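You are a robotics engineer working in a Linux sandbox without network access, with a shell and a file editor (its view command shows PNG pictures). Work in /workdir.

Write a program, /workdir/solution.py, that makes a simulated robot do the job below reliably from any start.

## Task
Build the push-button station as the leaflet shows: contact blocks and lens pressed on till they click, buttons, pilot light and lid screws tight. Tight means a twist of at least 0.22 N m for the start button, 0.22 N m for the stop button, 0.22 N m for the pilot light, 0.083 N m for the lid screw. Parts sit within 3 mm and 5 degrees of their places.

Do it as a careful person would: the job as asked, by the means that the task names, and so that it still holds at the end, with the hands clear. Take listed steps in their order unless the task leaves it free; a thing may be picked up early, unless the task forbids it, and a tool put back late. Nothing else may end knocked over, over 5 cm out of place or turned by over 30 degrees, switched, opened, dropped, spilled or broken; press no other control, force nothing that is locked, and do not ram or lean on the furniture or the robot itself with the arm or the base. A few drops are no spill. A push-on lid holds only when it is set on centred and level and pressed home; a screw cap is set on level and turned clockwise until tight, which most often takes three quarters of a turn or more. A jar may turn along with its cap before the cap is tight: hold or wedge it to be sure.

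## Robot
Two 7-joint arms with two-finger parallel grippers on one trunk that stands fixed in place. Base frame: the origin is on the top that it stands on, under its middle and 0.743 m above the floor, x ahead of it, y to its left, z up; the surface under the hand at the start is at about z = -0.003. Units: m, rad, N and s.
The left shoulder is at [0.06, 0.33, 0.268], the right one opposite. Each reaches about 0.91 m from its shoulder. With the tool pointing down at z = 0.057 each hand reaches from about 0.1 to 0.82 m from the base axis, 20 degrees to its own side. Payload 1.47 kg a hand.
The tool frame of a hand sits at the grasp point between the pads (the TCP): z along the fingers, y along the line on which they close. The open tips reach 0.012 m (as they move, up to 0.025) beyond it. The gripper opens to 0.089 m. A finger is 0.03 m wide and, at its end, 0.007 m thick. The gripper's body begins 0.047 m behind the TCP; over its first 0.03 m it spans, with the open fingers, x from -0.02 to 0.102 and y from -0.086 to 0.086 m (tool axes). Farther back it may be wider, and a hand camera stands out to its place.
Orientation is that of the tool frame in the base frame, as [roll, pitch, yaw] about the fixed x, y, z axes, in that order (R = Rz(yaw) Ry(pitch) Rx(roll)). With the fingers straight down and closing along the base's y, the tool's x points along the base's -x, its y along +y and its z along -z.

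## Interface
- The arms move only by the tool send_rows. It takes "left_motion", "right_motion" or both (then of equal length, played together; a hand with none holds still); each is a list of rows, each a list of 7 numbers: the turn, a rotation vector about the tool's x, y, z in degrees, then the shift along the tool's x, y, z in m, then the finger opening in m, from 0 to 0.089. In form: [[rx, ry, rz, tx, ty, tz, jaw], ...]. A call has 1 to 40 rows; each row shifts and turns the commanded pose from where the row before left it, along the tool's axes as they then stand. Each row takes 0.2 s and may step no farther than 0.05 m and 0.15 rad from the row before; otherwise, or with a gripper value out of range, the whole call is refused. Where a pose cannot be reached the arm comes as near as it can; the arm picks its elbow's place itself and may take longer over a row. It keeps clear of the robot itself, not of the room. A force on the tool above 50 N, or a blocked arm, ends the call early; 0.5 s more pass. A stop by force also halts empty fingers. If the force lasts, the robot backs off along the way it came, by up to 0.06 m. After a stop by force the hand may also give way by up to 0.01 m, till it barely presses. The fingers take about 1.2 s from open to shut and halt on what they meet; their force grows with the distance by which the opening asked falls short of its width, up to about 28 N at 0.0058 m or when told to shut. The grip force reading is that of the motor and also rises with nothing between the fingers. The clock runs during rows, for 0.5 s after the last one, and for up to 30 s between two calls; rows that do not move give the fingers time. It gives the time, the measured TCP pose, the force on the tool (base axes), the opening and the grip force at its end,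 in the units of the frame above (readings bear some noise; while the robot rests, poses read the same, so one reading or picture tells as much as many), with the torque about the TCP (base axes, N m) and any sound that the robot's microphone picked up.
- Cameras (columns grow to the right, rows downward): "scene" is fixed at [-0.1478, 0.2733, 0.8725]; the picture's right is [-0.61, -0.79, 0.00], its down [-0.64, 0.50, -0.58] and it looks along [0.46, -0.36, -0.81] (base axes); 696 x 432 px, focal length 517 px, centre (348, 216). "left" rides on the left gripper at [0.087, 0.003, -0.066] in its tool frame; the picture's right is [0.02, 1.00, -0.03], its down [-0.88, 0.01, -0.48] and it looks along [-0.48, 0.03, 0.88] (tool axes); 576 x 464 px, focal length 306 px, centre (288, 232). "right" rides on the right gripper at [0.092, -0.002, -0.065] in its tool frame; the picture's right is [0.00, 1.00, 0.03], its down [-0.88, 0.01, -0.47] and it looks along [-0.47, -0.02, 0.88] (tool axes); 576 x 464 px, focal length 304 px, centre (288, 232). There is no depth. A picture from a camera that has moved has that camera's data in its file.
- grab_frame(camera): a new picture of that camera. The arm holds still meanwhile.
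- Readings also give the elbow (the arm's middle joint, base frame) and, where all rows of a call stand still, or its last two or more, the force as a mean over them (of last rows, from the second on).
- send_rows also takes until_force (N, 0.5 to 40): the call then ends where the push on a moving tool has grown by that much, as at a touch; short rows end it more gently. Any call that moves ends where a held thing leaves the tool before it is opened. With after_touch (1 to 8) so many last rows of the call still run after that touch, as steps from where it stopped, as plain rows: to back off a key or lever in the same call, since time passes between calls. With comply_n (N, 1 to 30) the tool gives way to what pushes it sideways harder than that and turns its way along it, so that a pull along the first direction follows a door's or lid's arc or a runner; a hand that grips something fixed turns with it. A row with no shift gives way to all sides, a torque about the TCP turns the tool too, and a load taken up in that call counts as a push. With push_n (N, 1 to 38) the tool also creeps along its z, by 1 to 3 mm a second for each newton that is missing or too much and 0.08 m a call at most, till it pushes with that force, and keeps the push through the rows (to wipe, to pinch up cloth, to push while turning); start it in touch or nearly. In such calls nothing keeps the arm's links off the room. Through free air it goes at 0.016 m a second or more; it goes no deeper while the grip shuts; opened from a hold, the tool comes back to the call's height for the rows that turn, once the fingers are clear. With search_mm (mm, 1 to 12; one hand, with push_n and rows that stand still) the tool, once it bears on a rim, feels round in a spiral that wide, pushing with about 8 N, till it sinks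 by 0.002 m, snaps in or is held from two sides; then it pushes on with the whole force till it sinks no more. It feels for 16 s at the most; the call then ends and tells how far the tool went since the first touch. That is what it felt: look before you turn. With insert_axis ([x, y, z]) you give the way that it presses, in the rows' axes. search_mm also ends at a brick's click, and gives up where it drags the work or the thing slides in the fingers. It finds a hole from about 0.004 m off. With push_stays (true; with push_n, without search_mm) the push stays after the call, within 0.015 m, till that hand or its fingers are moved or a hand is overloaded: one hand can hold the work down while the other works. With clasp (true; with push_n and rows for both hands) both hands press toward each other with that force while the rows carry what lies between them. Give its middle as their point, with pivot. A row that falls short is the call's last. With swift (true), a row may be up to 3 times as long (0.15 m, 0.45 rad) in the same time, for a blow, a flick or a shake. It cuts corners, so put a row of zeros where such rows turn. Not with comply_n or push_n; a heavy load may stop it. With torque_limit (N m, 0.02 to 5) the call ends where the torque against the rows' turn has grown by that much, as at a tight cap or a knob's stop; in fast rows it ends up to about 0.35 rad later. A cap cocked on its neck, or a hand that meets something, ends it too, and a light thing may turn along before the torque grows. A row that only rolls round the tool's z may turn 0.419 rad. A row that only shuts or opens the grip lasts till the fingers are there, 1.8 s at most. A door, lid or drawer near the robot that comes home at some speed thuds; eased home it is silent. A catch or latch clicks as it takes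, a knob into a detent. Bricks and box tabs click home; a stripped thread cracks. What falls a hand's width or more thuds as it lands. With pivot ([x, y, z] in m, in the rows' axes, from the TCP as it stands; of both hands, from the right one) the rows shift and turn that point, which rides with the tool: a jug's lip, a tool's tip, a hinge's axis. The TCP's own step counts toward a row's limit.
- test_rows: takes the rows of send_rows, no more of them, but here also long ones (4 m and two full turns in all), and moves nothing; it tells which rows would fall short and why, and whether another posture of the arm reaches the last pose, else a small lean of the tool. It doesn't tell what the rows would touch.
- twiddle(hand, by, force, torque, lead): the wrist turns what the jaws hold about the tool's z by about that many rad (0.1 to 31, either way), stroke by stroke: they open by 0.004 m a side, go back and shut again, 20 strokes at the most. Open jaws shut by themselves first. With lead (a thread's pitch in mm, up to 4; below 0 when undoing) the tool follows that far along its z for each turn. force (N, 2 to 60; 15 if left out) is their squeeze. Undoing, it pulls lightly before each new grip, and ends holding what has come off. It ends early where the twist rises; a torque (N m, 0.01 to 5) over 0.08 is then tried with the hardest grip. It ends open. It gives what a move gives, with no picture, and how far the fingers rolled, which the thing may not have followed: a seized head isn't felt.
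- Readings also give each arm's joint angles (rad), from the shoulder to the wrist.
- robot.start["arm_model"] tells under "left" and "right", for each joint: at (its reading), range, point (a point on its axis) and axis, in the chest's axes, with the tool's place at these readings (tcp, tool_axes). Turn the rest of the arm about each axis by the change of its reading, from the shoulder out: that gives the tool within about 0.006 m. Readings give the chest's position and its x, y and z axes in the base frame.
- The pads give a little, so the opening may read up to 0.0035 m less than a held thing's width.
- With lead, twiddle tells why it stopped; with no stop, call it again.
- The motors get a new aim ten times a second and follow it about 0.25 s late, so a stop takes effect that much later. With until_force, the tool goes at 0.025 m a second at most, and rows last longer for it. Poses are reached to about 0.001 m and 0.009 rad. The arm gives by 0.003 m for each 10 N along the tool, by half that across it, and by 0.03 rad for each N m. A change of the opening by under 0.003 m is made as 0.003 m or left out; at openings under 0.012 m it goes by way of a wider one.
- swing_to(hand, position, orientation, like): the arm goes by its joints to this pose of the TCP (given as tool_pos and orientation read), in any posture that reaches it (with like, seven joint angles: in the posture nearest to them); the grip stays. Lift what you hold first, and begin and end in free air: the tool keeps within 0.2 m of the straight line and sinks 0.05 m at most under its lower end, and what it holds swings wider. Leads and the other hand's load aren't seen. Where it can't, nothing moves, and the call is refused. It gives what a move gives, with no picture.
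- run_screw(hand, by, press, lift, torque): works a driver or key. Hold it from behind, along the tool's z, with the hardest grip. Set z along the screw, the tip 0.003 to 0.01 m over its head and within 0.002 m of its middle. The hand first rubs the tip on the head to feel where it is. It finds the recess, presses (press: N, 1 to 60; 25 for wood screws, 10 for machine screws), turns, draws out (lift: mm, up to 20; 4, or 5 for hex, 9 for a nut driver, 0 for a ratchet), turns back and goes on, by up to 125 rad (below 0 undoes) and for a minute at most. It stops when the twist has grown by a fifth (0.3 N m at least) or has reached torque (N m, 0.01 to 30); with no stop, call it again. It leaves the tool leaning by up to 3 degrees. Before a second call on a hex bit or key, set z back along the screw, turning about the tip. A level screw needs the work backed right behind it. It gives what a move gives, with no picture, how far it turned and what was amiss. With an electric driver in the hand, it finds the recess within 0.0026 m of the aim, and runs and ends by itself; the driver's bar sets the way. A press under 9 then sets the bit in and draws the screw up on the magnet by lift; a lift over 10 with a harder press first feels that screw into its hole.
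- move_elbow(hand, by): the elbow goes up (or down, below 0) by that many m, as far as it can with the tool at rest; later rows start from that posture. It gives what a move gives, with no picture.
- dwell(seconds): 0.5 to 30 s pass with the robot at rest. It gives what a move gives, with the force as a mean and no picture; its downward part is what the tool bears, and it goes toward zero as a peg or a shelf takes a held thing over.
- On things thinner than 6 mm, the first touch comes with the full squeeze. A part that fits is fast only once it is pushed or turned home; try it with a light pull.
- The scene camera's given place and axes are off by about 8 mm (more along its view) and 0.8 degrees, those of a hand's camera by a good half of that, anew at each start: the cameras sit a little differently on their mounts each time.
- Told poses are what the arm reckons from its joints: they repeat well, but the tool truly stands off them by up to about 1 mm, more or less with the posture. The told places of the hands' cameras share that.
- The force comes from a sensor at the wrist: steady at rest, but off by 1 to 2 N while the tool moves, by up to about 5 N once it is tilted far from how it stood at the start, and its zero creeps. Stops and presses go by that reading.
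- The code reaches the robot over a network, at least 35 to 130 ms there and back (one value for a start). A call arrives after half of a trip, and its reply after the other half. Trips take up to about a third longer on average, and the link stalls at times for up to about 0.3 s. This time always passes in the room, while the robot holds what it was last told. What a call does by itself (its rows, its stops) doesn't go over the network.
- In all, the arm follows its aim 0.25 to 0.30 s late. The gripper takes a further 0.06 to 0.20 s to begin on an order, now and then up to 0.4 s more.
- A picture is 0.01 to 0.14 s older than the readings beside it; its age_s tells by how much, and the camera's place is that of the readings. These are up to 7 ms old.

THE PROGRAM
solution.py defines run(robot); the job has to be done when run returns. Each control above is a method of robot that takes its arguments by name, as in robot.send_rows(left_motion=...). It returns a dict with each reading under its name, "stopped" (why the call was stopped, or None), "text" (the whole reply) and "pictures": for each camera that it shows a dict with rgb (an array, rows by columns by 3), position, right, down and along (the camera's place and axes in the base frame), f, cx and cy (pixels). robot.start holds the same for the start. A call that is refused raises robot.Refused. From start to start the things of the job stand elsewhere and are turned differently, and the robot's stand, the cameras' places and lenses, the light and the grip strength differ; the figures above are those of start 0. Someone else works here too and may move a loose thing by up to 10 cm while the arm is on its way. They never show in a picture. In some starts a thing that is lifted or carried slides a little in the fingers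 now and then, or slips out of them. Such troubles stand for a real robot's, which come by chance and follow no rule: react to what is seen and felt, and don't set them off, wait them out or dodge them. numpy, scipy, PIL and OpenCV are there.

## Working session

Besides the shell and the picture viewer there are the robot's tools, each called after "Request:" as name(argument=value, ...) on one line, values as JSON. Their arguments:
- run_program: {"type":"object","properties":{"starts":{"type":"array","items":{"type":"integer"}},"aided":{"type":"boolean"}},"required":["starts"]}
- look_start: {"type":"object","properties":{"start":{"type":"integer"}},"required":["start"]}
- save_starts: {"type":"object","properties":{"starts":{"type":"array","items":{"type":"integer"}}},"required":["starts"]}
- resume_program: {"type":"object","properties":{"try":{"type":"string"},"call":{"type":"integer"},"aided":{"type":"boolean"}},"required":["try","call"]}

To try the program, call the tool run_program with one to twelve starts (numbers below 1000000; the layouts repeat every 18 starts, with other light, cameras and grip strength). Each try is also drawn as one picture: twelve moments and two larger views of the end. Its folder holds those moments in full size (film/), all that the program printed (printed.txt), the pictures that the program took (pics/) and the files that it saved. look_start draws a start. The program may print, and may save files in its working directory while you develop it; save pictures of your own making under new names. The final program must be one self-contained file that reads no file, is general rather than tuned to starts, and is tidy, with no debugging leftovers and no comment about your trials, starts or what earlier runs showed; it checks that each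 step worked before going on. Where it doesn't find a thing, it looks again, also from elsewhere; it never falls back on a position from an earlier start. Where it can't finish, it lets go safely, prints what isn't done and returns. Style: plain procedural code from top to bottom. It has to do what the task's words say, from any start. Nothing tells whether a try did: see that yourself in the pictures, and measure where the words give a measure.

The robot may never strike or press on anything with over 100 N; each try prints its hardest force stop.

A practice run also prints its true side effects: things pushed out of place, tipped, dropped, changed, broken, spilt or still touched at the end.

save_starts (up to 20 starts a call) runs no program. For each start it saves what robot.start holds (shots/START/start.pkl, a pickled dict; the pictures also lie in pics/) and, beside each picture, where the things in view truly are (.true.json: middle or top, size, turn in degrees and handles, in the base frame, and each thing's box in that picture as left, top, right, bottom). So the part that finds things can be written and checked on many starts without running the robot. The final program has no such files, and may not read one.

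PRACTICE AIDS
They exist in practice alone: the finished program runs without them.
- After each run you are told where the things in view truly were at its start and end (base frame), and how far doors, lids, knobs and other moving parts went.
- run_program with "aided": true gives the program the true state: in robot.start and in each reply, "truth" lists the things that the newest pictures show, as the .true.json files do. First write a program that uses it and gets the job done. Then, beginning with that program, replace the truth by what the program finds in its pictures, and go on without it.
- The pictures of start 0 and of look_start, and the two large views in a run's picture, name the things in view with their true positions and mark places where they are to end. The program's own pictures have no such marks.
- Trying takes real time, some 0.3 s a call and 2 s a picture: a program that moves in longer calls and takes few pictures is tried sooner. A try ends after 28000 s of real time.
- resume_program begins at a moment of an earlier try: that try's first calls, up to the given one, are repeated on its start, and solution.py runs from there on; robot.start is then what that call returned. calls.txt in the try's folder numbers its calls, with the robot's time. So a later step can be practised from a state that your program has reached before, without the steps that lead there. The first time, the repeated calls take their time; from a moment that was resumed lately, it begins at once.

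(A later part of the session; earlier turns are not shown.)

```bash
cd /workdir && cat src/p7_task.py
```

```text
# ---------------------------------------------------------------- seating parts

def over_seat(part, body=None):
    """How far the part stands from its seat, in mm along the base's axes."""
    return to_body(S["base"], (body or part)["t"]) / MM - part["seat"]


def look_at_station(hand, part, goal):
    """Brings the held part to the goal and fits both it and the station afresh."""
    travel(hand, *tool_for(part, goal))
    view = snap(hand)
    fit_in_hand(hand, part, view)
    refit(S["base"], [view])


def lower_in(hand, part, yaw):
    """Sets the held part into its seat as far as a light push takes it; where it catches, it taps around."""
    rim, rest, limit = FITS[family(part["kind"])][:3]
    taps, scatter = {"grommet": (24, (0.2, 0.36)), "screw": (15, 0.5)}.get(family(part["kind"]), (9, 0.5))
    S["avoid"].append((hand, *tool_for(part, seat_pose(part, 0, yaw))))
    lookout = seat_pose(part, max(42, 60 - part["seat"][2]), yaw)
    if part["kind"] == "lid":
        sides = [seat_pose(part, 50, yaw, (0, y)) for y in (-95, 95)]
        poses, cloud = [tool_for(part, side) for side in sides], obstacles(coarse=True)
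        lookout = sides[np.argmin(postures(hand, poses)[1] - [100 * path_clearance(hand, [p], [R], cloud) for p, R in poses])]
    for k in range(taps):
        if k % 3 == 0:
            look_at_station(hand, part, lookout)
            move(hand, *tool_for(part, seat_pose(part, max(rim + 11, 26), yaw)))
        descend(hand, *tool_for(part, seat_pose(part, rest, yaw, spiral(k) * scatter)), (rim - rest + 2.5) * MM, 2.5 * MM)
        if over_seat(part)[2] < limit:
            return S["avoid"].pop()
        rise(hand, max(rim + 3 - over_seat(part)[2], 3) * MM)
    raise RuntimeError(f"the {part['kind']} did not go in")


def ease_off(hand):
    hold_still(hand, 6, push_n=float(max(1.0, 1.5 + S["unloaded"][hand][2])))


def press(hand):
    """Pushes firmly along the fingers and eases off; tells whether something clicked."""
    for force in (30, 38):
        if "snap" not in S["heard"]:
            hold_still(hand, 6, push_n=force)
    ease_off(hand)
    return "snap" in S["heard"]


def grips_from_above(height, width, azimuths):
    """Grips along a part's axis, with the fingertips at this height on it."""
    return [{"p": EZ * (height + pad_tip(width) + MM), "R": pointing_down(azimuth), "width": width, "cost": 0}
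            for azimuth in azimuths]


def reach_over(hand, part, grip, jaw):
    """Takes the empty hand over a seated part, looks at the station and gives the grip's pose."""
    p, R = grip_pose(part, grip)
    travel(hand, p + 0.06 * EZ, R)
    set_jaw(hand, jaw)
    refit(S["base"], [snap(hand)])
    p, R = grip_pose(part, grip)
    move(hand, p + 0.03 * EZ, R)
    return p, R


def press_home(part):
    """Presses a seated block or lens with the fingertips till it clicks."""
    height, width, step = (15, 0.0, 30) if part["kind"] == "lens" else (33, 0.014, 180)
    choices = grips_from_above((height + 4) * MM * S["scale"], width, range(0, 360, step))
    cost, hand, grip, _ = carries([part], [part], choices, obstacles([part]))[0]
    need(np.isfinite(cost), f"the {part['kind']} is out of reach")
    S["heard"] = ""
    descend(hand, *reach_over(hand, part, grip, width), beyond=8 * MM)
    clicked = press(hand)
    sunk = grip_pose(part, grip)[0][2] - tool(hand)[0][2]
    rise(hand, 0.05)
    need(clicked or sunk > 3 * MM, f"the {part['kind']} did not click")
    part["fast"] = True


def in_seat(part, body):
    """Whether the body stands as the part does in its seat."""
    limit, _, symmetry = FITS[family(part["kind"])][2:]
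    off, R = over_seat(part, body), S["base"]["R"].T @ body["R"]
    askew = 0 if is_round(part["kind"]) else abs((heading(R[:, 0]) + symmetry / 2) % symmetry - symmetry / 2)
    return norm(off[:2]) < 2.5 and off[2] < limit + 0.5 and max(askew, angle_between(R[:, 2], EZ)) < 5


def sits_well(part, views):
    """Whether the views show the part in its seat."""
    others, fits = in_sight_of(part), []
    for body in (seat_pose(part, over) for over in {0, min(FITS[family(part["kind"])][1], 4)}):
        body["t"] += best_shift(body, views, lattice([EX, EY], [2 * MM] * 2, 0.5 * MM), 1.5, others)[0]
        fits.append(refine(body, views, (2 * MM, 2 * MM, MM, 0.02, 0.02, 0.03), others))
    fit = max(fits, key=lambda fit: judge(fit, views, others))
    return judge(fit, views, others) > 0.22 and in_seat(part, fit)


def confirm_seat(hand, part):
    """Looks at the seated part from where the hand is and, in doubt, from all round."""
    part.update(seat_pose(part), seated=True)
    base, lid = S["base"], part["kind"] == "lid"
    station = {**base, "kind": "box", "shape": S["shapes"]["box"]} if lid else base
    for distance in (0.2, 0.26) if lid else (0, 0.16, 0.22):
        views = close_ups(hand, middle(part), distance) if distance else [snap(hand)]
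        fit = settled(station, views, [] if lid else in_sight_of(base))
        if convincing(fit):
            base.update(t=fit["t"], R=turn(EZ, heading(fit["R"][:, 0])))
            follow_base()
            if sits_well(part, views):
                return base.update(kind=station["kind"], shape=station["shape"])
    refit(base, views)
    lose(part, "does not sit in its place")


def install(part):
    """Fetches the part and puts it into its seat."""
    look_for(part)
    kind = family(part["kind"])
    floor, symmetry = FITS[kind][3:]
    if "fast" in part and in_seat(part, part):
        return part.update(seat_pose(part), seated=True)
    hand, yaw = fetch(part, [{**seat_pose(part, 8 * (kind == "screw"), yaw), "yaw": yaw} for yaw in range(0, 360, symmetry)], floor)
    S["heard"] = ""
    lower_in(hand, part, yaw)
    part["fast"] = press(hand) if kind in ("block", "lens") else kind not in ("button", "screw")
    let_go(hand, part, 2.5 * MM)
    if kind == "button":
        part.update(seat_pose(part), seated=True)
        roll(hand, np.degrees(-wrist_roll(hand)) - 150)
        run_down(hand, 300, 2)
        loosen(hand, 3 * MM)
    rise(hand, 0.06)
    confirm_seat(hand, part)


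# ---------------------------------------------------------------- holding the station

def awkwardness(places, axis, tall):
    """How badly a station on these places, with its length along the axis, suits two hands.
    The one that has no screwdriver will hold it from its end, and that wrist needs room from its own shoulder."""
    crowding = sum(np.maximum(0.15 - tall[cell_of(places + end * axis)], 0) for end in (0.09, -0.09))
    for handle, end in itertools.product(S["handles"][:1], (0.3, -0.3)):
        wrist = places + end * axis - shoulder(other_hand(nearest_hand(handle)))
        crowding = crowding + 0.8 * np.maximum(0.23 - norm(wrist[..., :2]), 0)
    return norm((places - 0.3 * EX)[..., :2] / [0.1, 0.08]) ** 2 + 5 * axis[0] ** 2 + 100 * crowding


def place_station():
    """Moves the base between the arms if that gives the hands clearly more room."""
    base, places = S["base"], lattice([EX, EY], [0.16, 0.2], 0.01) + 0.32 * EX
    clear = np.ones(MAP_SIZE[::-1], np.uint8)
    clear[cell_of(S["fixtures"][S["fixtures"][:, 2] > S["table"] + 0.065])] = 0
    tall, room = cv2.distanceTransform(clear, cv2.DIST_L2, 5) * CELL, free_room(base)
    outline = np.vstack([lattice([EX, EY], [0.1, 0.03], 0.0099), lattice([EX, EY], [0.015, 0.043], 0.014)]) * S["scale"]
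    now, goals = awkwardness(base["t"], base["R"][:, 0], tall), []
    for R in (turn(EZ, yaw) for yaw in range(0, 360, 10)):
        cost = awkwardness(places, R[:, 0], tall)
        cost[room[cell_of(places[:, None] + outline @ R.T)].min(1) < 0.018] = np.inf
        if cost.min() < 0.7 * now - 1:
            goals.append({**resting("base", R, places[cost.argmin()]), "cost": cost.min()})
    if goals:
        carry_out(base, carries([base], goals, grips("base", [floor_under(base)]), obstacles([base]))[0])


def arm_cloud(hand, q, jaw):
    """Points on the gripper and the forearm in this posture."""
    p, R = (value[0] for value in forward(hand, q[None])[:2])
    halves = np.vstack([np.stack(np.meshgrid(*[np.linspace(a, b, int((b - a) / 0.015) + 2) for a, b in ends.T]), -1).reshape(-1, 3)
                        for ends in gripper_boxes(jaw)])
    balls = spine(hand, q)[:6, None] + 0.06 * unit(lattice(np.eye(3), [2] * 3, 1))
    return np.vstack([np.vstack([halves, halves * [1, -1, 1]]) @ R.T + p, balls.reshape(-1, 3)])


def braces(hand, cloud):
    """The ways in which this hand can hold the station by one of its ends."""
    width, found = 58.2 * MM * S["scale"], []
    for end in (-1, 1):
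        for lean, height in ((-25, 32), (-35, 37), (-45, 44), (-53, 51), (68, 40), (78, 40)):
            R = pointing_down(90 + 90 * end * np.sign(lean), lean)
            grip = {"p": vec(86 * end, 0, height) * MM * S["scale"] - R[:, 2] * pad_tip(width), "R": R, "width": width + 0.014}
            cost = grip_costs(hand, [grip], [S["base"]], cloud)[0, 0] + abs(lean) / 60
            if np.isfinite(cost):
                pose = grip_pose(S["base"], grip)
                q = postures(hand, [pose])[0][0]
                kept = bool(S["brace"]) and S["brace"]["hand"] == hand and np.allclose(S["brace"]["p"], grip["p"])
                found.append({**grip, "hand": hand, "pose": pose, "cost": cost - 2 * kept, "kept": kept,
                              "cloud": arm_cloud(hand, q, width), "spine": spine(hand, q)[:13]})
    return found


def brace(jobs, bodies=()):
    """Holds the station, clear of the bodies, for one of the jobs: a hand and the pose from which it turns.
    Gives the job's number."""
    cloud, plans = obstacles([S["base"]], held=False), []
    around = np.vstack([cloud] + [to_world(body, body["shape"]["cloud"]) for body in bodies])
    options = {hand: braces(other_hand(hand), around) for hand in {hand for hand, _ in jobs}}
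    for number, (hand, (p, R)) in enumerate(jobs):
        poses = [(p, R @ turn(EZ, angle)) for angle in (0, 45, 90)]
        qs, costs = lifting_postures(hand, poses)
        if np.isfinite(costs).all() and np.ptp(qs, axis=0).max() < 2 and min(clearance(p, R, 0.045, cloud) for p, R in poses) > 5 * MM:
            spines = [spine(hand, q) for q in qs]
            for option in options[hand]:
                room = min(min(clearance(p, R, 0.045, option["cloud"]), arm_clearance(points, option["cloud"]),
                               self_clearance(hand, points, option["spine"])) for points, (p, R) in zip(spines, poses))
                crossed = (option["pose"][0] - p) @ unit(shoulder(hand) - shoulder(option["hand"])) > 0.03
                plans += [(costs.max() + option["cost"] + 0.045 / room + 2 * crossed, number, option)] if room > 4 * MM else []
    need(plans, "the station cannot be held")
    _, number, option = min(plans, key=lambda plan: plan[0])
    if not option["kept"]:
        take_hold(option["hand"], option)
    return number


def take_hold(hand, grip):
    release()
    p, R = grip_pose(S["base"], grip)
    S["avoid"].append((hand, p, R))
    travel(hand, p + 0.06 * EZ, R)
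    set_jaw(hand, grip["width"] + 4 * MM)
    refit(S["base"], [snap(hand)])
    S["brace"], S["resting"][hand] = grip, grip["spine"]
    need(not move(hand, *grip_pose(S["base"], grip), step=0.01, until_force=8)["stopped"], "the holding hand met something")
    need(abs(set_jaw(hand, 0) - 57 * MM * S["scale"]) < 4 * MM, "the holding hand missed the station")
    S["avoid"].pop()


def release():
    """Lets go of the station and clears the holding hand away."""
    if S["brace"]:
        hand = S["brace"]["hand"]
        park(other_hand(hand))
        work_with(hand)
        S["brace"] = None
        loosen(hand, 8 * MM)
        rise(hand, 0.06)


# ---------------------------------------------------------------- tightening

def wrist_roll(hand):
    """The last joint's angle, counted the way that tightens."""
    arm = S["arm"][hand]
    return reading(hand, "joint angles")[6] * np.sign(arm["axis"][6] @ arm["R"][:, 2])


def roll(hand, degrees, step=23.0, rest=0, **options):
    count = int(abs(degrees) // step) + 1
    p, R = aim(hand)
    S["aim"][hand] = p, R @ turn(EZ, degrees)
    jaw = S["jaw"][hand]
    return send(hand, [[0, 0, degrees / count, 0, 0, 0, jaw]] * count + [[0] * 6 + [jaw]] * rest, **options)


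def run_down(hand, span, strokes):
    """Turns the button between the fingers, with a light push, till it resists; keeps hold."""
    place, start = tool(hand)[0], wrist_roll(hand)
    for stroke in range(strokes):
        if stroke:
            loosen(hand, 3 * MM)
            roll(hand, np.degrees(start - wrist_roll(hand)))
        set_jaw(hand, 0)
        move(hand, place - 3 * MM * EZ)
        stopped = roll(hand, span, 12, torque_limit=0.08)["stopped"]
        place[2] = tool(hand)[0][2]
        move(hand, place)
        if stopped:
            break


def wring(hand, torque, span):
    """Turns on in small steps till the twist reaches the torque; gives the greatest twist felt."""
    twist = greatest = 0.0
    while greatest < torque and span > 0:
        step = 2.5 if twist > 0.6 * torque else 4.0
        roll(hand, step, rest=3)
        twist = reading(hand, "wrist_torque")[2] - S["untwisted"]
        greatest, span = max(greatest, twist), span - step
    return greatest


def tighten_button(part):
    width, _, foot = grip_faces(part["kind"], EZ)[0][1:4]
    width, hands = width * MM * S["scale"], [hand for hand in HANDS for _ in range(12)]
    choices = grips_from_above(max(foot - 1, 19) * MM * S["scale"], width, range(0, 360, 30)) * 2
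    number = brace([(hand, grip_pose(part, grip)) for hand, grip in zip(hands, choices)])
    hand = hands[number]
    p, R = reach_over(hand, part, choices[number], width + 9 * MM)
    need(not descend(hand, p, R, beyond=0), f"the fingers did not get to the {part['kind']}")
    start = wrist_roll(hand)
    need(abs(set_jaw(hand, 0) + MM - width) < 3 * MM, f"the fingers missed the {part['kind']}")
    run_down(hand, 85, 16)
    for _ in range(3):
        loosen(hand, 3 * MM)
        roll(hand, np.degrees(start - wrist_roll(hand)))
        set_jaw(hand, 0)
        twist = wring(hand, 0.31, 80)
        roll(hand, -np.degrees(0.06 * twist))
        if twist > 0.26:
            break
    loosen(hand, 3 * MM)
    rise(hand, 0.06)
    need(twist > 0.26, f"the {part['kind']} did not get tight")
    part["fast"] = True


def spot_driver(places):
    """Looks for the screwdriver in its stand at these places; tells whether it is there."""
    for place in places[:2]:
        foot = vec(*place[:2], S["table"])
        views = close_ups(nearest_hand(foot), foot + 0.15 * EZ, 0.22, (-28, -14, 0))
        stand = [{"shape": join([box(-18, 18, -18, 18, -9, 70)]), "R": np.eye(3), "t": foot}]
        fits = [refine({**S["driver"], "R": turn(EZ, yaw), "t": foot + 7 * MM * EZ}, views, LOOSE, stand,
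                       reaches=(16, 12, 8, 6, 4, 3, 2, 2)) for yaw in range(0, 180, 45)]
        fit = max(fits, key=lambda fit: judge(fit, views, stand))
        if judge(fit, views, stand) > 0.35:
            S["stand"], S["handles"] = {"t": fit["t"], "R": fit["R"]}, [middle(fit)]
            S["driver"].update(S["stand"])
            map_fixtures()
            return True
    return False


def find_driver():
    """Makes sure that the screwdriver stands in its stand, and where."""
    driver = S["driver"]
    if spot_driver(S["handles"]):
        return
    if "from" in driver:
        look_for(driver)
        goals = [{**S["stand"], "R": S["stand"]["R"] @ turn(EZ, yaw), "yaw": yaw} for yaw in range(0, 360, 20)]
        hand, yaw = fetch(driver, goals, 90)
        stow_driver(hand, goals[yaw // 20])
    else:
        S["handles"] = handle_places(sweep(0.04))
    need(spot_driver(S["handles"]), "the screwdriver was not found")


def over_stand(hand, goal, pose):
    """The tool's pose once it has drawn the screwdriver out of the stand; it leans if the arm is too short."""
    level = np.cross(goal["t"] - shoulder(hand), EZ)
    tip = goal["t"] + goal["R"][:, 2] * 0.082 * S["scale"]
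    poses = [(tip + turn(level, lean) @ (pose[0] - goal["t"]), turn(level, lean) @ pose[1]) for lean in range(8)]
    return poses[np.argmin(postures(hand, poses)[1] + 0.15 * np.arange(8))]


def take_driver(hand):
    """Draws the screwdriver out of its stand, held from behind."""
    driver = S["driver"]
    work_with(hand)
    choices = grips_from_above(0.141 * S["scale"], 30.3 * MM * S["scale"], range(0, 360, 90))
    poses, cloud = [grip_pose(driver, grip) for grip in choices], obstacles([driver])
    costs = postures(hand, poses)[1] + [k % 2 if clearance(*pose, 0.06, cloud) > 5 * MM else np.inf for k, pose in enumerate(poses)]
    need(np.isfinite(costs.min()), "the screwdriver is out of reach")
    over = over_stand(hand, driver, poses[costs.argmin()])
    travel(hand, *over)
    set_jaw(hand, 0.06)
    move(hand, *poses[costs.argmin()], step=4 * MM, until_force=5)
    need(norm(tool(hand)[0] - poses[costs.argmin()][0]) < 5 * MM, "the fingers did not get to the screwdriver")
    grasp(hand, driver, choices[costs.argmin()])
    need(not move(hand, *over, step=0.012)["stopped"], "the screwdriver did not come free")


def stow_driver(hand, goal):
    """Sets the held screwdriver upright into the hole of its stand."""
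    driver, upright = S["driver"], turn(EZ, heading(goal["R"][:, 0]))
    goals = [{"t": goal["t"] + vec(*spiral(k), 0) * 1.3 * MM, "R": upright} for k in range(30)]
    travel(hand, *over_stand(hand, goals[0], tool_for(driver, goals[0])))
    fit_in_hand(hand, driver, snap(hand))
    for goal in goals:
        p, R = tool_for(driver, goal)
        over = over_stand(hand, goal, (p, R))
        move(hand, *over)
        move(hand, p - 3 * MM * EZ, R, step=4 * MM, until_force=6)
        if norm(tool(hand)[0] - p) < 0.02:
            let_go(hand, driver, 0.012)
            del driver["from"]
            return move(hand, *over, step=0.015)
    raise RuntimeError("the screwdriver did not go into its stand")


def brace_for(hand, screw):
    """Holds the station so that this hand can work the screwdriver on the screw; gives the tool's azimuth for that."""
    driver, azimuths = S["driver"], range(0, 360, 20)
    driver["seat"] = screw["seat"] + 19.6 * EZ
    standing = seat_pose(driver)
    return azimuths[brace([(hand, (to_world(standing, 0.165 * EZ), pointing_down(azimuth))) for azimuth in azimuths], [standing])]


def tap(hand, yaw, aside):
    """Lifts the screwdriver's tip and sets it down so far beside the screw's axis; gives where it came to rest."""
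    p, R = tool_for(S["driver"], seat_pose(S["driver"], 5.5, yaw, aside))
    rise(hand, p[2] - aim(hand)[0][2])
    move(hand, p, R)
    move(hand, p - 0.013 * EZ, R, step=0.8 * MM, until_force=2.5)
    return over_seat(S["driver"])


def find_recess(hand, yaw):
    """Looks at the screw and taps about on its head till the tip sinks in; gives where it rests."""
    look_at_station(hand, S["driver"], seat_pose(S["driver"], 20, yaw))
    top, misses = tap(hand, yaw, (0, -2.7))[2], 0
    while misses < 18:
        tip = tap(hand, yaw, 0.9 * spiral(misses))
        top, misses = max(top, tip[2]), (misses + 1) * (tip[2] < top + 0.7)
        if 1.3 < top - tip[2] < 3.45:
            return tip
    raise RuntimeError("the screwdriver did not find a screw's recess")


def quarter_turns(hand, yaw, tip):
    """Turns the screw a few times, as long as the tip falls back into the recess; tells whether it got tight."""
    for _ in range(7):
        rise(hand, -4 * MM)
        if move(hand, *tool_for(S["driver"], seat_pose(S["driver"], tip[2] - 4, yaw - 90, tip[:2])), torque_limit=0.06)["stopped"]:
            rise(hand, -6 * MM)
            if wring(hand, 0.135, 36) > 0.11 and over_seat(S["driver"])[2] < -1:
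                return True
        depth, tip = over_seat(S["driver"])[2], tap(hand, yaw, tip[:2])
        if not -0.8 < tip[2] - depth < 1.5:
            break
    return False


def drive(hand, screw):
    """Runs a screw in till it is tight, while the other hand holds the station."""
    yaw = brace_for(hand, screw) - heading(tool_for(S["driver"], S["base"])[1][:, 0])
    screw["fast"] = any(quarter_turns(hand, yaw, find_recess(hand, yaw)) for _ in range(9))
    rise(hand, 0.03)
    need(screw["fast"], "a screw did not get tight")


def tighten_screws(screws):
    """Fetches the screwdriver, drives the far screw and then the near one, and puts it back."""
    find_driver()
    hand = nearest_hand(S["driver"]["t"])
    screws = sorted((screw for screw in screws if not screw["fast"]), key=lambda screw: -norm(screw["t"] - shoulder(hand)))
    if screws:
        brace_for(hand, screws[0])
        take_driver(hand)
        for screw in screws:
            drive(hand, screw)
        stow_driver(hand, S["driver"]["from"])


# ---------------------------------------------------------------- the job

def back_off():
    """After a setback: puts back what the working hand holds and takes both hands into free air."""
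    hand = S["working"]
    held = [part for part in S["parts"] if "held" in part]
    if not S["brace"] or S["brace"]["hand"] != hand:
        if not held and S["jaw"][hand] == 0:
            loosen(hand)
        move(hand, tool(hand)[0] + 0.05 * EZ * (tool(hand)[0][2] < 0.3), step=0.01)
    for part in held:
        if part is S["driver"] and part["from"]["R"][2, 2] > 0.9:
            stow_driver(hand, part["from"])
        else:
            put_back(hand, part)
    release()


def lay_down():
    """Lowers what a hand still holds till it touches, and lets go."""
    for part in S["parts"]:
        if "held" in part:
            hand = part.pop("held")
            move(hand, vec(*tool(hand)[0][:2], S["table"]), step=5 * MM, until_force=4)
            loosen(hand)
            rise(hand, 0.1)


def find_station():
    """Looks for the base together with all that is seated on it."""
    base, former = S["base"], dict(S["base"])
    S["shapes"][base["kind"]], base["t"] = whole_shape(base), None
    try:
        look_near(base, base["hint"])
        look_for(base)
    finally:
        base["shape"] = S["shapes"][base["kind"]] = former["shape"]
        base["t"] = former["t"] if base["t"] is None else base["t"]
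    del base["hint"]
    follow_base()


def attempt(action, *arguments):
    """Tries the action; after a setback it says why, backs off and gives False."""
    try:
        if S["shaken"]:
            back_off()
        S["shaken"] = False
        if "hint" in S["base"]:
            find_station()
        for part in S["parts"]:
            if "hint" in part:
                look_near(part, part.pop("hint"))
        action(*arguments)
    except (RuntimeError, S["robot"].Refused) as setback:
        print("Setback:", setback)
        S["shaken"] = True
    S["in a row"] = (S["in a row"] + 1) * S["shaken"]
    return not S["shaken"]


def see_to(action, parts, state):
    """Works through the parts till each has reached the state."""
    for _ in range(5):
        for part in parts:
            for _ in range(2):
                if not part.get(state) and not attempt(action, part):
                    part["setbacks"] = part.get("setbacks", 0) + 1
                    need(S["in a row"] < 14, "nothing works any more")
    need(all(part.get(state) for part in parts), "a step failed again and again")


def build():
    survey()
    for parts in S["steps"]:
        kind = family(parts[0]["kind"])
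        if kind in ("block", "grommet", "lid"):
            attempt(place_station) or attempt(place_station)
        see_to(install, parts, "seated")
        if kind == "screw":
            need(any(attempt(tighten_screws, parts) for _ in range(8)), "the screwdriver's work failed again and again")
        else:
            see_to(tighten_button if kind == "button" else press_home, parts, "fast")
        release()


def run(robot):
    begin(robot)
    try:
        build()
    except (RuntimeError, robot.Refused) as reason:
        print("Stopped:", reason)
    if not any(attempt(park, S["working"]) for _ in range(3)):
        lay_down()
    undone = [part["kind"] for part in S["parts"][1:-1] if not (part.get("seated") and part["fast"])]
    print("Not done: " + ", ".join(undone) if undone else "The station is built.")
```

```bash
cd /workdir && cat src/p6_handle.py
```

```text
# ---------------------------------------------------------------- choosing grips
# A grip holds the tool's pose in the part's frame. A floor is a plane in that frame, as an upward
# way and a height, that the fingertips must stay above.

def floor_under(body):
    """The floor that a body rests on."""
    return body["R"][2], (body["shape"]["cloud"] @ body["R"][2]).min() * S["scale"] + 0.9 * MM


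def grips(kind, floors):
    """The grips that cover most of a face of the part and keep the fingertips above the floors."""
    found, scale, ups = [], S["scale"], np.array([up for up, _ in floors])
    turning, offsets = (ups @ ups[0]).min() < 0.7, {"block": (0, -4, 4), "grommet": (-4, -2, 2, 4)}.get(family(kind), (0,))
    for axis, width, half, foot, top in grip_faces(kind, ups[0]):
        if np.abs(ups @ axis).max() > 0.45:
            continue
        centre = vec(*S["shapes"][kind]["middle"][:2], (foot + top) / 2 * MM) * scale
        face = lattice([np.cross(axis, EZ), EZ], [half, (top - foot) / 2], 0.7) * MM * scale
        width, down = width * MM * scale, -unit(ups[-1] - axis * (axis @ ups[-1]))
        for lean in range(-80, 81, 8) if turning else (0, -12, 12, -22, 22, -31, 31, -40, 40):
            ahead = turn(axis, lean) @ down
            if (ups @ ahead).max() > -0.12:
                continue
            side, slides = np.cross(axis, ahead), np.arange(-14, 14.1) * MM
            depths = np.full(len(slides), (face @ ahead).max() + 5 * MM)
            for up, height in floors:
                spare = (centre + np.outer(slides, side)) @ up - height - 15.7 * MM * abs(side @ up)
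                depths = np.minimum(depths, (spare - (width / 2 + 7 * MM) * abs(axis @ up)) / -(ahead @ up))
            cover = np.minimum(14.6 * MM - np.abs(face @ side - slides[:, None]), depths[:, None] - MM - face @ ahead)
            cover = np.clip(cover / (2 * MM), 0, 1).mean(1)
            best = np.argmax(cover * (1 - 8 * np.abs(slides)))
            for k in {int(np.clip(best + offset, 0, len(slides) - 1)) for offset in offsets}:
                if cover[k] > (0.08 if turning and family(kind) != "plate" else 0.0005):
                    p = centre + side * slides[k] + ahead * (depths[k] - pad_tip(width) - MM)
                    cost = 0.6 * (1 - cover[k]) + 0.03 * abs(k - best) + (0 if turning else 0.04 * abs(lean))
                    found += [{"p": p, "R": np.c_[sign * side, sign * axis, ahead], "width": width, "cost": cost}
                              for sign in (1, -1)]
    return found


def fitting_grips(kind, floors):
    """The grips with which a part can go into its seat: from straight above, but for what is picked up lying."""
    return [grip for grip in grips(kind, floors) if kind in ("screw", "driver")
            or grip["R"][2, 2] < -0.999 and (family(kind) != "plate" or abs(grip["R"][1, 1]) > 0.9)]


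def pinch(points, middle_x, tip):
    """What pads at this place would hold of the points, all in tool axes: its middle, its width and a cost."""
    depth = np.minimum(14.6 * MM - np.abs(points[:, 0] - middle_x), tip - MM - points[:, 2])
    held = depth > 0.5 * MM
    if held.sum() < 2:
        return 0, 0, np.inf
    low, high = points[held, 1].min(), points[held, 1].max()
    sides = [held & (np.abs(points[:, 1] - end) < MM) for end in (low, high)]
    (one, two), bite = (points[side, ::2].mean(0) for side in sides), min(depth[side].max() for side in sides)
    skew = norm(one - two) / (high - low + MM)
    taper = np.ptp(points[depth > -2.5 * MM, 1]) - (high - low)
    cost = 3 * skew + 400 * taper + 50 * norm(one + two) + 3 * MM / bite
    firm = skew < 0.4 and taper < 2.4 * MM and high - low < 0.07 and bite > 1.5 * MM
    return (low + high) / 2, high - low, cost if firm else np.inf


def rough_grips(part):
    """Grips from all sides and at all leans that will do for carrying the part, as it lies, into the open."""
    centre, found = middle(part), []
    points = to_world(part, part["shape"]["cloud"]) - centre
    square = heading(min(part["R"].T, key=lambda axis: abs(axis[2])))
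    for azimuth in range(0, 180, 15):
        for lean in (0, -12, 12, -22, 22, -31, 31, -42, 42, -55, 55):
            R = pointing_down(square + azimuth, lean)
            for height in max(S["table"] - centre[2], points[:, 2].min() - MM) + np.array([0.8, 6, 11]) * MM:
                slides = np.arange(-33, 34, 3) * MM
                tips = (height - slides * R[2, 0] + 15.7 * MM * abs(R[2, 0])) / R[2, 2]
                across, width, cost = np.array([pinch(points @ R, *place) for place in zip(slides, tips)]).T
                usable = np.flatnonzero(cost < 4)
                for k in {cost.argmin(), usable[0], usable[-1]} if len(usable) else ():
                    p = centre + R @ vec(slides[k], across[k], tips[k] - pad_tip(width[k]) - MM)
                    found += [{"p": (p - part["t"]) @ part["R"], "R": part["R"].T @ R * [sign, sign, 1], "width": width[k],
                               "cost": cost[k] + 0.02 * abs(lean), "rough": True} for sign in (1, -1)]
    return found


def grip_pose(body, grip):
    return body["t"] + body["R"] @ grip["p"], body["R"] @ grip["R"]


def lifting_postures(hand, poses):
    """Postures and their costs for poses from which the hand also has to rise."""
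    q, cost = postures(hand, poses)
    p, R = forward(hand, q)[:2]
    return q, np.where(inverse(hand, p + 0.065 * EZ, R, q, 6)[1] < 0.5 * MM, cost, np.inf)


def grip_costs(hand, choices, bodies, cloud):
    """Per grip and body: what reach and lack of room cost; infinite where it cannot be done."""
    poses = [grip_pose(body, grip) + (grip["width"] + 4 * MM,) for grip in choices for body in bodies]
    cost = np.array([0 if norm(p - 0.25 * R[:, 2] - shoulder(hand)) < 0.74 and over_table(p, R, jaw) > 6 * MM else np.inf
                     for p, R, jaw in poses], float)
    live = np.flatnonzero(cost == 0)
    for k, q, effort in zip(live, *lifting_postures(hand, [poses[k] for k in live])) if len(live) else ():
        (p, R, jaw), room = poses[k], 0
        if np.isfinite(effort):
            near = cloud[np.abs(cloud[:, :2] - (p - 0.1 * R[:, 2])[:2]).max(1) < 0.22]
            points = spine(hand, q)
            apart = self_clearance(hand, points)
            room = min(clearance(p, R, jaw, near), clearance(p + 0.04 * EZ, R, jaw, near), arm_clearance(points, cloud[::4]), apart)
            effort += 180 * max(0.065 - apart, 0)
        cost[k] = effort + 1.5 * (1 - min(room / 0.015, 1)) ** 2 + 0.002 / room if room > 0.4 * MM else np.inf
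        cost[k] += sum(1 + 1.5 * (np.sum(R * R0) > 2.9) for side, p0, R0 in S["avoid"] if side == hand and norm(p - p0) < 0.02)
    return cost.reshape(len(choices), len(bodies)) + [body.get("cost", 0) for body in bodies]


def carries(bodies, goals, choices, cloud):
    """For each body the cheapest carry to one of the goals: its cost, hand, grip and goal."""
    plans = [(np.inf, None, None, None)] * len(bodies)
    few, many = (bodies, goals) if len(bodies) <= len(goals) else (goals, bodies)
    for hand in HANDS if choices and few else ():
        first = grip_costs(hand, choices, few, cloud) + [[grip["cost"] + 0.4 * (hand != S["working"])] for grip in choices]
        kept = np.argsort(first.min(1))[:min(np.isfinite(first).any(1).sum(), max(200 // len(many), 8))]
        for k, second in zip(kept, grip_costs(hand, [choices[k] for k in kept], many, cloud)):
            take, put = (first[k], second) if few is bodies else (second, first[k])
            plans = [min(plan, (cost + put.min(), hand, choices[k], goals[put.argmin()]), key=lambda plan: plan[0])
                     for plan, cost in zip(plans, take)]
    return plans


def free_room(part):
    """Per cell, the distance from all that stands on the table but the part."""
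    return cv2.distanceTransform(np.uint8(~S["taken"] & (footprints(placed([part])) == 0)), cv2.DIST_L2, 5) * CELL


def stagings(part, way, hands):
    """Poses on clear places, well within reach of these hands, in which the part could be set down."""
    room, points = free_room(part), cell_points(S["table"])
    score = 10 * np.minimum(room, 0.1) - 0.5 * norm(points - middle(part)) - 0.5 * norm(points - S["base"]["t"])
    for hand in hands:
        score -= 8 * np.maximum(np.abs(norm(points[..., :2] - shoulder(hand)[:2]) - 0.42) - 0.12, 0)
    score[(room < 0.012 + norm(np.ptp(part["shape"]["cloud"], axis=0)) / 2)
          | (points @ S["wall"][0] > S["wall"][1] - 0.18) | (points[..., 0] < 0.15)] = -np.inf
    bodies = []
    while len(bodies) < 24 + 12 * min(part.get("setbacks", 0), 2) and np.isfinite(score.max()):
        spot = points.reshape(-1, 3)[score.argmax()]
        score[norm(points - spot) < 0.08] = -np.inf
        bodies += [resting(part["kind"], turn(EZ, yaw) @ way, spot) for yaw in range(0, 360, 30)]
    return bodies


def route(part):
    """The ways of resting that the part has to go through, from the last one back to its own."""
    kind = part["kind"]
    way = max(resting_ways(kind), key=lambda way: way[2] @ part["R"][2])
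    if way[2, 2] > 0.9 or kind in ("screw", "driver"):
        return [way]
    halfway = turn(EX, 80) if family(kind) == "plate" else min(resting_ways(kind), key=lambda way: abs(way[2, 2]))
    return [np.eye(3), way] if way[2, 2] > -0.5 else [np.eye(3), halfway, way]


def next_carry(part, goals, floor):
    """The next carry of the part: to a goal if a grip allows it, else to a place with better grips."""
    kind, cloud, ways, allowed = part["kind"], obstacles([part]), route(part), fitting_grips
    hands = {nearest_hand(goals[0]["t"]), nearest_hand(part["t"])}
    if norm((goals[0]["t"] - shoulder(nearest_hand(part["t"])))[:2]) < 0.58 and not part.get("setbacks"):
        hands = {nearest_hand(part["t"])}
    for way in ways:
        if way is ways[-1]:
            direct = carries([part], goals, allowed(kind, [floor_under(part), floor]), cloud)[0]
            if direct[0] < min((goal.get("cost", 0) for goal in goals), default=0) + 4.5:
                return direct
        bodies = stagings(part, way, hands)
        below = floor_under(resting(kind, way, EZ))
        costs = [plan[0] + 2 for plan in carries(bodies, goals, allowed(kind, [below, floor]), cloud)]
        goals = [{**body, "cost": cost} for body, cost in zip(bodies, costs) if cost < min(min(costs) + 2, 99)]
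        floor, allowed = below, grips
    return min(direct, carries([part], goals, grips(kind, [floor_under(part), floor]), cloud)[0], key=lambda plan: plan[0])


# ---------------------------------------------------------------- taking and setting down

def in_sight_of(part):
    """The other parts that may hide some of this one."""
    return [other for other in S["parts"] if other is not part and other["t"] is not None
            and not (other["kind"] == "lid" and S["base"]["kind"] == "box")
            and norm(middle(other) - middle(part)) < (0.2 if is_large(other["kind"]) or is_large(part["kind"]) else 0.07)]


def seat_pose(part, over=0.0, yaw=0.0, aside=(0, 0)):
    """The part as it would stand in its seat, or so many mm over and beside it."""
    return {"kind": part["kind"], "shape": part["shape"], "R": S["base"]["R"] @ turn(EZ, yaw),
            "t": to_world(S["base"], (part["seat"] + [*aside, over]) * MM)}


def follow_base():
    for part in S["parts"]:
        if part.get("seated") and S["base"]["t"] is not None:
            part.update(seat_pose(part))


def whole_shape(part):
    """The part's shape together with all that shows of the parts seated on it."""
    seated = [other for other in S["parts"] if part is S["base"] and other.get("seated") and (part["kind"] == "base" or other["seat"][2] > 40)]
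    return join([part["shape"]["piece"]] + [moved(other["shape"]["piece"], other["seat"]) for other in seated])


def rival_pose(part, fit, views):
    """A pose that suits the views clearly better than the fit, had the part been pushed or taken the wrong way round."""
    others = [other for other in in_sight_of(part) if not (part is S["base"] and other.get("seated"))]
    if not is_large(part["kind"]):
        rival = settled(search(part["kind"], part["R"], middle(part), views, 0.016, others), views, others)
    elif fit["mark"] < 0.56:
        fit = {**fit, "shape": whole_shape(part)}
        rival = tracked(fit, views, others)
    else:
        return None
    return {"t": rival["t"], "R": rival["R"]} if rival["mark"] > judge(fit, views, others) + 0.06 else None


def refit(part, views):
    """Fits a part on the table afresh; it has to lie about where it did, and the same way round."""
    former, fit = dict(part), settled(part, views, in_sight_of(part))
    rival = rival_pose(part, fit, views)
    if rival:
        part.update(rival)
        follow_base()
        fit = settled(part, views, in_sight_of(part))
    yaw = rotvec(fit["R"] @ former["R"].T)[2]
    part.update({**fit, "R": spin(EZ * yaw) @ former["R"]} if convincing(fit) else former)
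    follow_base()
    if not convincing(fit) or face_down(fit, views):
        lose(part, "is not as it was")
    need(norm(middle(part) - middle(former)) < 0.015 and abs(yaw) < 0.25, f"the {part['kind']} lies otherwise than it seemed to")


def fit_in_hand(hand, part, view):
    """Fits the held part afresh. But for the screwdriver, its distance from the camera is left alone unless it has slid."""
    p, R = tool(hand)
    ray = unit(np.cross(np.cross(R[:, 1], middle(part) - view["c"]), R[:, 1]))
    frame = np.c_[np.cross(R[:, 1], ray), R[:, 1], ray]
    slides = [{**part, "t": part["t"] - drop * MM * EZ} for drop in np.arange(-12, 12, 0.25)]
    if part is S["driver"]:
        fits = [refine(body, [view], (3 * MM, 1.5 * MM, 3 * MM, 0.02, 0.1, 0.005), (), frame, (6, 4, 3, 2, 2, 1)) for body in slides[::8]]
        fit = max(fits, key=lambda fit: judge(fit, [view]) - 4 * norm(fit["t"] - part["t"]))
    else:
        slid = max(slides[40:], key=lambda body: judge(body, [view]))
        fit, other = (refine(body, [view], (MM, 0.3 * MM, 0.02 * MM, 0.005, 0.02, 0.005), (), frame, reaches)
                      for body, reaches in ((part, (3, 2, 2, 1)), (slid, (2, 2, 1))))
        if norm(slid["t"] - part["t"]) > 1.4 * MM and judge(other, [view]) > judge(fit, [view]) - 0.01:
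            fit = other
    hold(hand, part, (fit["t"] - p) @ R, R.T @ fit["R"])


def tool_for(part, goal):
    """The tool pose that brings the held part to the goal."""
    offset, axes = part["in hand"]
    R = goal["R"] @ axes.T
    return goal["t"] - R @ offset, R


def descend(hand, p, R, before=3 * MM, beyond=3 * MM, force=4.0):
    """Goes down to the pose and a little beyond, the last bit slowly; tells whether it touched."""
    reply = move(hand, p + EZ * before, R, step=0.01, until_force=force + 3)
    if not reply["stopped"]:
        reply = move(hand, p - EZ * beyond, R, step=MM, until_force=force)
    return bool(reply["stopped"])


def rise(hand, height):
    return move(hand, aim(hand)[0] + EZ * height, step=0.02)


def grasp(hand, part, grip):
    """Shuts the fingers on the part and notes how it sits between them."""
    if abs(set_jaw(hand, 0) + MM - grip["width"]) > (0.6 * grip["width"] if "rough" in grip else 3 * MM):
        lose(part, "is not between the fingers")
    p, R = tool(hand)
    offset = (part["t"] - p) @ R
    offset[1] = -(grip["p"] @ grip["R"])[1]
    part.update({"from": {"t": part["t"], "R": part["R"]}, "width": reading(hand, "width")})
    hold(hand, part, offset, grip["R"].T)


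def pick(hand, part, grip):
    p, R = grip_pose(part, grip)
    width, room = grip["width"], clearance(p, R, grip["width"], obstacles([part]))
    jaw = width + 2 * np.clip(room - 1.5 * MM, 2 * MM, 6 * MM)
    S["avoid"].append((hand, p, R))
    travel(hand, p + 0.065 * EZ, R)
    set_jaw(hand, jaw)
    refit(part, [snap(hand)])
    p, R = grip_pose(part, grip)
    move(hand, p + 0.045 * EZ, R)
    growth, thin = (pad_tip(jaw) - pad_tip(width)) * R[2, 2], family(part["kind"]) in ("plate", "screw")
    if descend(hand, p, R, growth + 3 * MM, thin * (growth + 3.5 * MM)):
        move(hand, vec(*p[:2], tool(hand)[0][2] + growth + 0.7 * MM), R)
        part["t"] = part["t"] + EZ * thin * np.clip(tool(hand)[0][2] - p[2], -2 * MM, 1.5 * MM)
    elif thin:
        move(hand, p, R)
    need(norm(tool(hand)[0] - p) < 3.5 * MM, f"the fingers did not get to the {part['kind']}")
    grasp(hand, part, grip)
    need(not rise(hand, 0.05)["stopped"], f"the {part['kind']} did not come free")
    S["avoid"].pop()


def loosen(hand, gap=4 * MM):
    set_jaw(hand, reading(hand, "width") + 2 * gap + 1.5 * MM)


def let_go(hand, part, gap=4 * MM):
    del part["held"]
    loosen(hand, gap)


def set_down(hand, part, goal):
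    """Lowers the held part onto the table; after setbacks an early touch counts as the table too."""
    p, R = tool_for(part, goal)
    S["avoid"].append((hand, p, R))
    travel(hand, p + 0.04 * EZ, R)
    fit_in_hand(hand, part, snap(hand))
    descend(hand, *tool_for(part, goal), beyond=4 * MM)
    short = norm(middle(part) - middle({**part, **goal}))
    need(short < 8 * MM * (1 + S["in a row"]), f"something is in the way of the {part['kind']}")
    let_go(hand, part)
    part.update(t=vec(*part["t"][:2], goal["t"][2]), R=goal["R"])
    follow_base()
    rise(hand, 0.06)
    S["avoid"].pop()
    if short > 6 * MM or angle_between(part["R"][2], route(part)[-1][2]) > 5:
        lose(part, "may have tipped as it was set down")
    refit(part, [snap(hand)])


def put_back(hand, part):
    """Sets the held part down where it was taken from or, failing that, on a clear place."""
    (offset, axes), former = part["in hand"], {**part, **part["from"], "cost": -1}
    goals = [former] + stagings(part, former["R"], [hand])
    grip = {"p": -offset @ axes, "R": axes.T, "width": part["width"]}
    set_down(hand, part, goals[grip_costs(hand, [grip], goals, obstacles([part])).argmin()])


def take(part, plan):
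    """Picks the part up as planned; gives the hand and the goal."""
    cost, hand, grip, goal = plan
    need(np.isfinite(cost), f"there is no grip for the {part['kind']}")
    level = S["table"]
    work_with(hand)
    pick(hand, part, grip)
    return hand, {**goal, "t": goal["t"] + EZ * (S["table"] - level)}


def carry_out(part, plan):
    hand, goal = take(part, plan)
    set_down(hand, part, goal)


def clearing(part):
    """The cheapest carry of the part into the open, after a close look at what stands round it."""
    hand = nearest_hand(part["t"])
    views = close_ups(hand, middle(part), 0.2, (14, 28, 0, -10), 4)
    for view in views:
        carve(view)
    if views:
        refit(part, views)
    map_fixtures()
    return carries([part], stagings(part, part["R"], [hand]), rough_grips(part), obstacles([part]))[0]


def uncover(part, cramped):
    """Sets aside a part that lies on this one or, if it is cramped, close beside it."""
    for other in sorted(placed([part, S["base"], S["driver"]]), key=lambda other: norm(middle(other) - middle(part))):
        shared = np.sum(cv2.dilate(footprints([part]), disc(12 * cramped)) & footprints([other]))
        if shared > 6 and not other.get("seated") and (cramped or middle(other)[2] > middle(part)[2] + MM):
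            return carry_out(other, clearing(other))


def fetch(part, goals, floor):
    """Gets the part into a hand with a grip that suits one of the goals; gives the hand and that goal's turn."""
    uncover(part, False)
    for k in range(6):
        plan = next_carry(part, goals, (EZ, floor * MM * S["scale"]))
        if plan[0] > (11 if len(route(part)) < 3 else 17) and k < 2:
            easier = clearing(part)
            plan = easier if easier[0] + 5 < plan[0] else plan
        if not np.isfinite(plan[0]):
            uncover(part, True)
        hand, goal = take(part, plan)
        if "yaw" in goal:
            return hand, goal["yaw"]
        set_down(hand, part, goal)
    raise RuntimeError(f"no grip of the {part['kind']} suits its seat")
```

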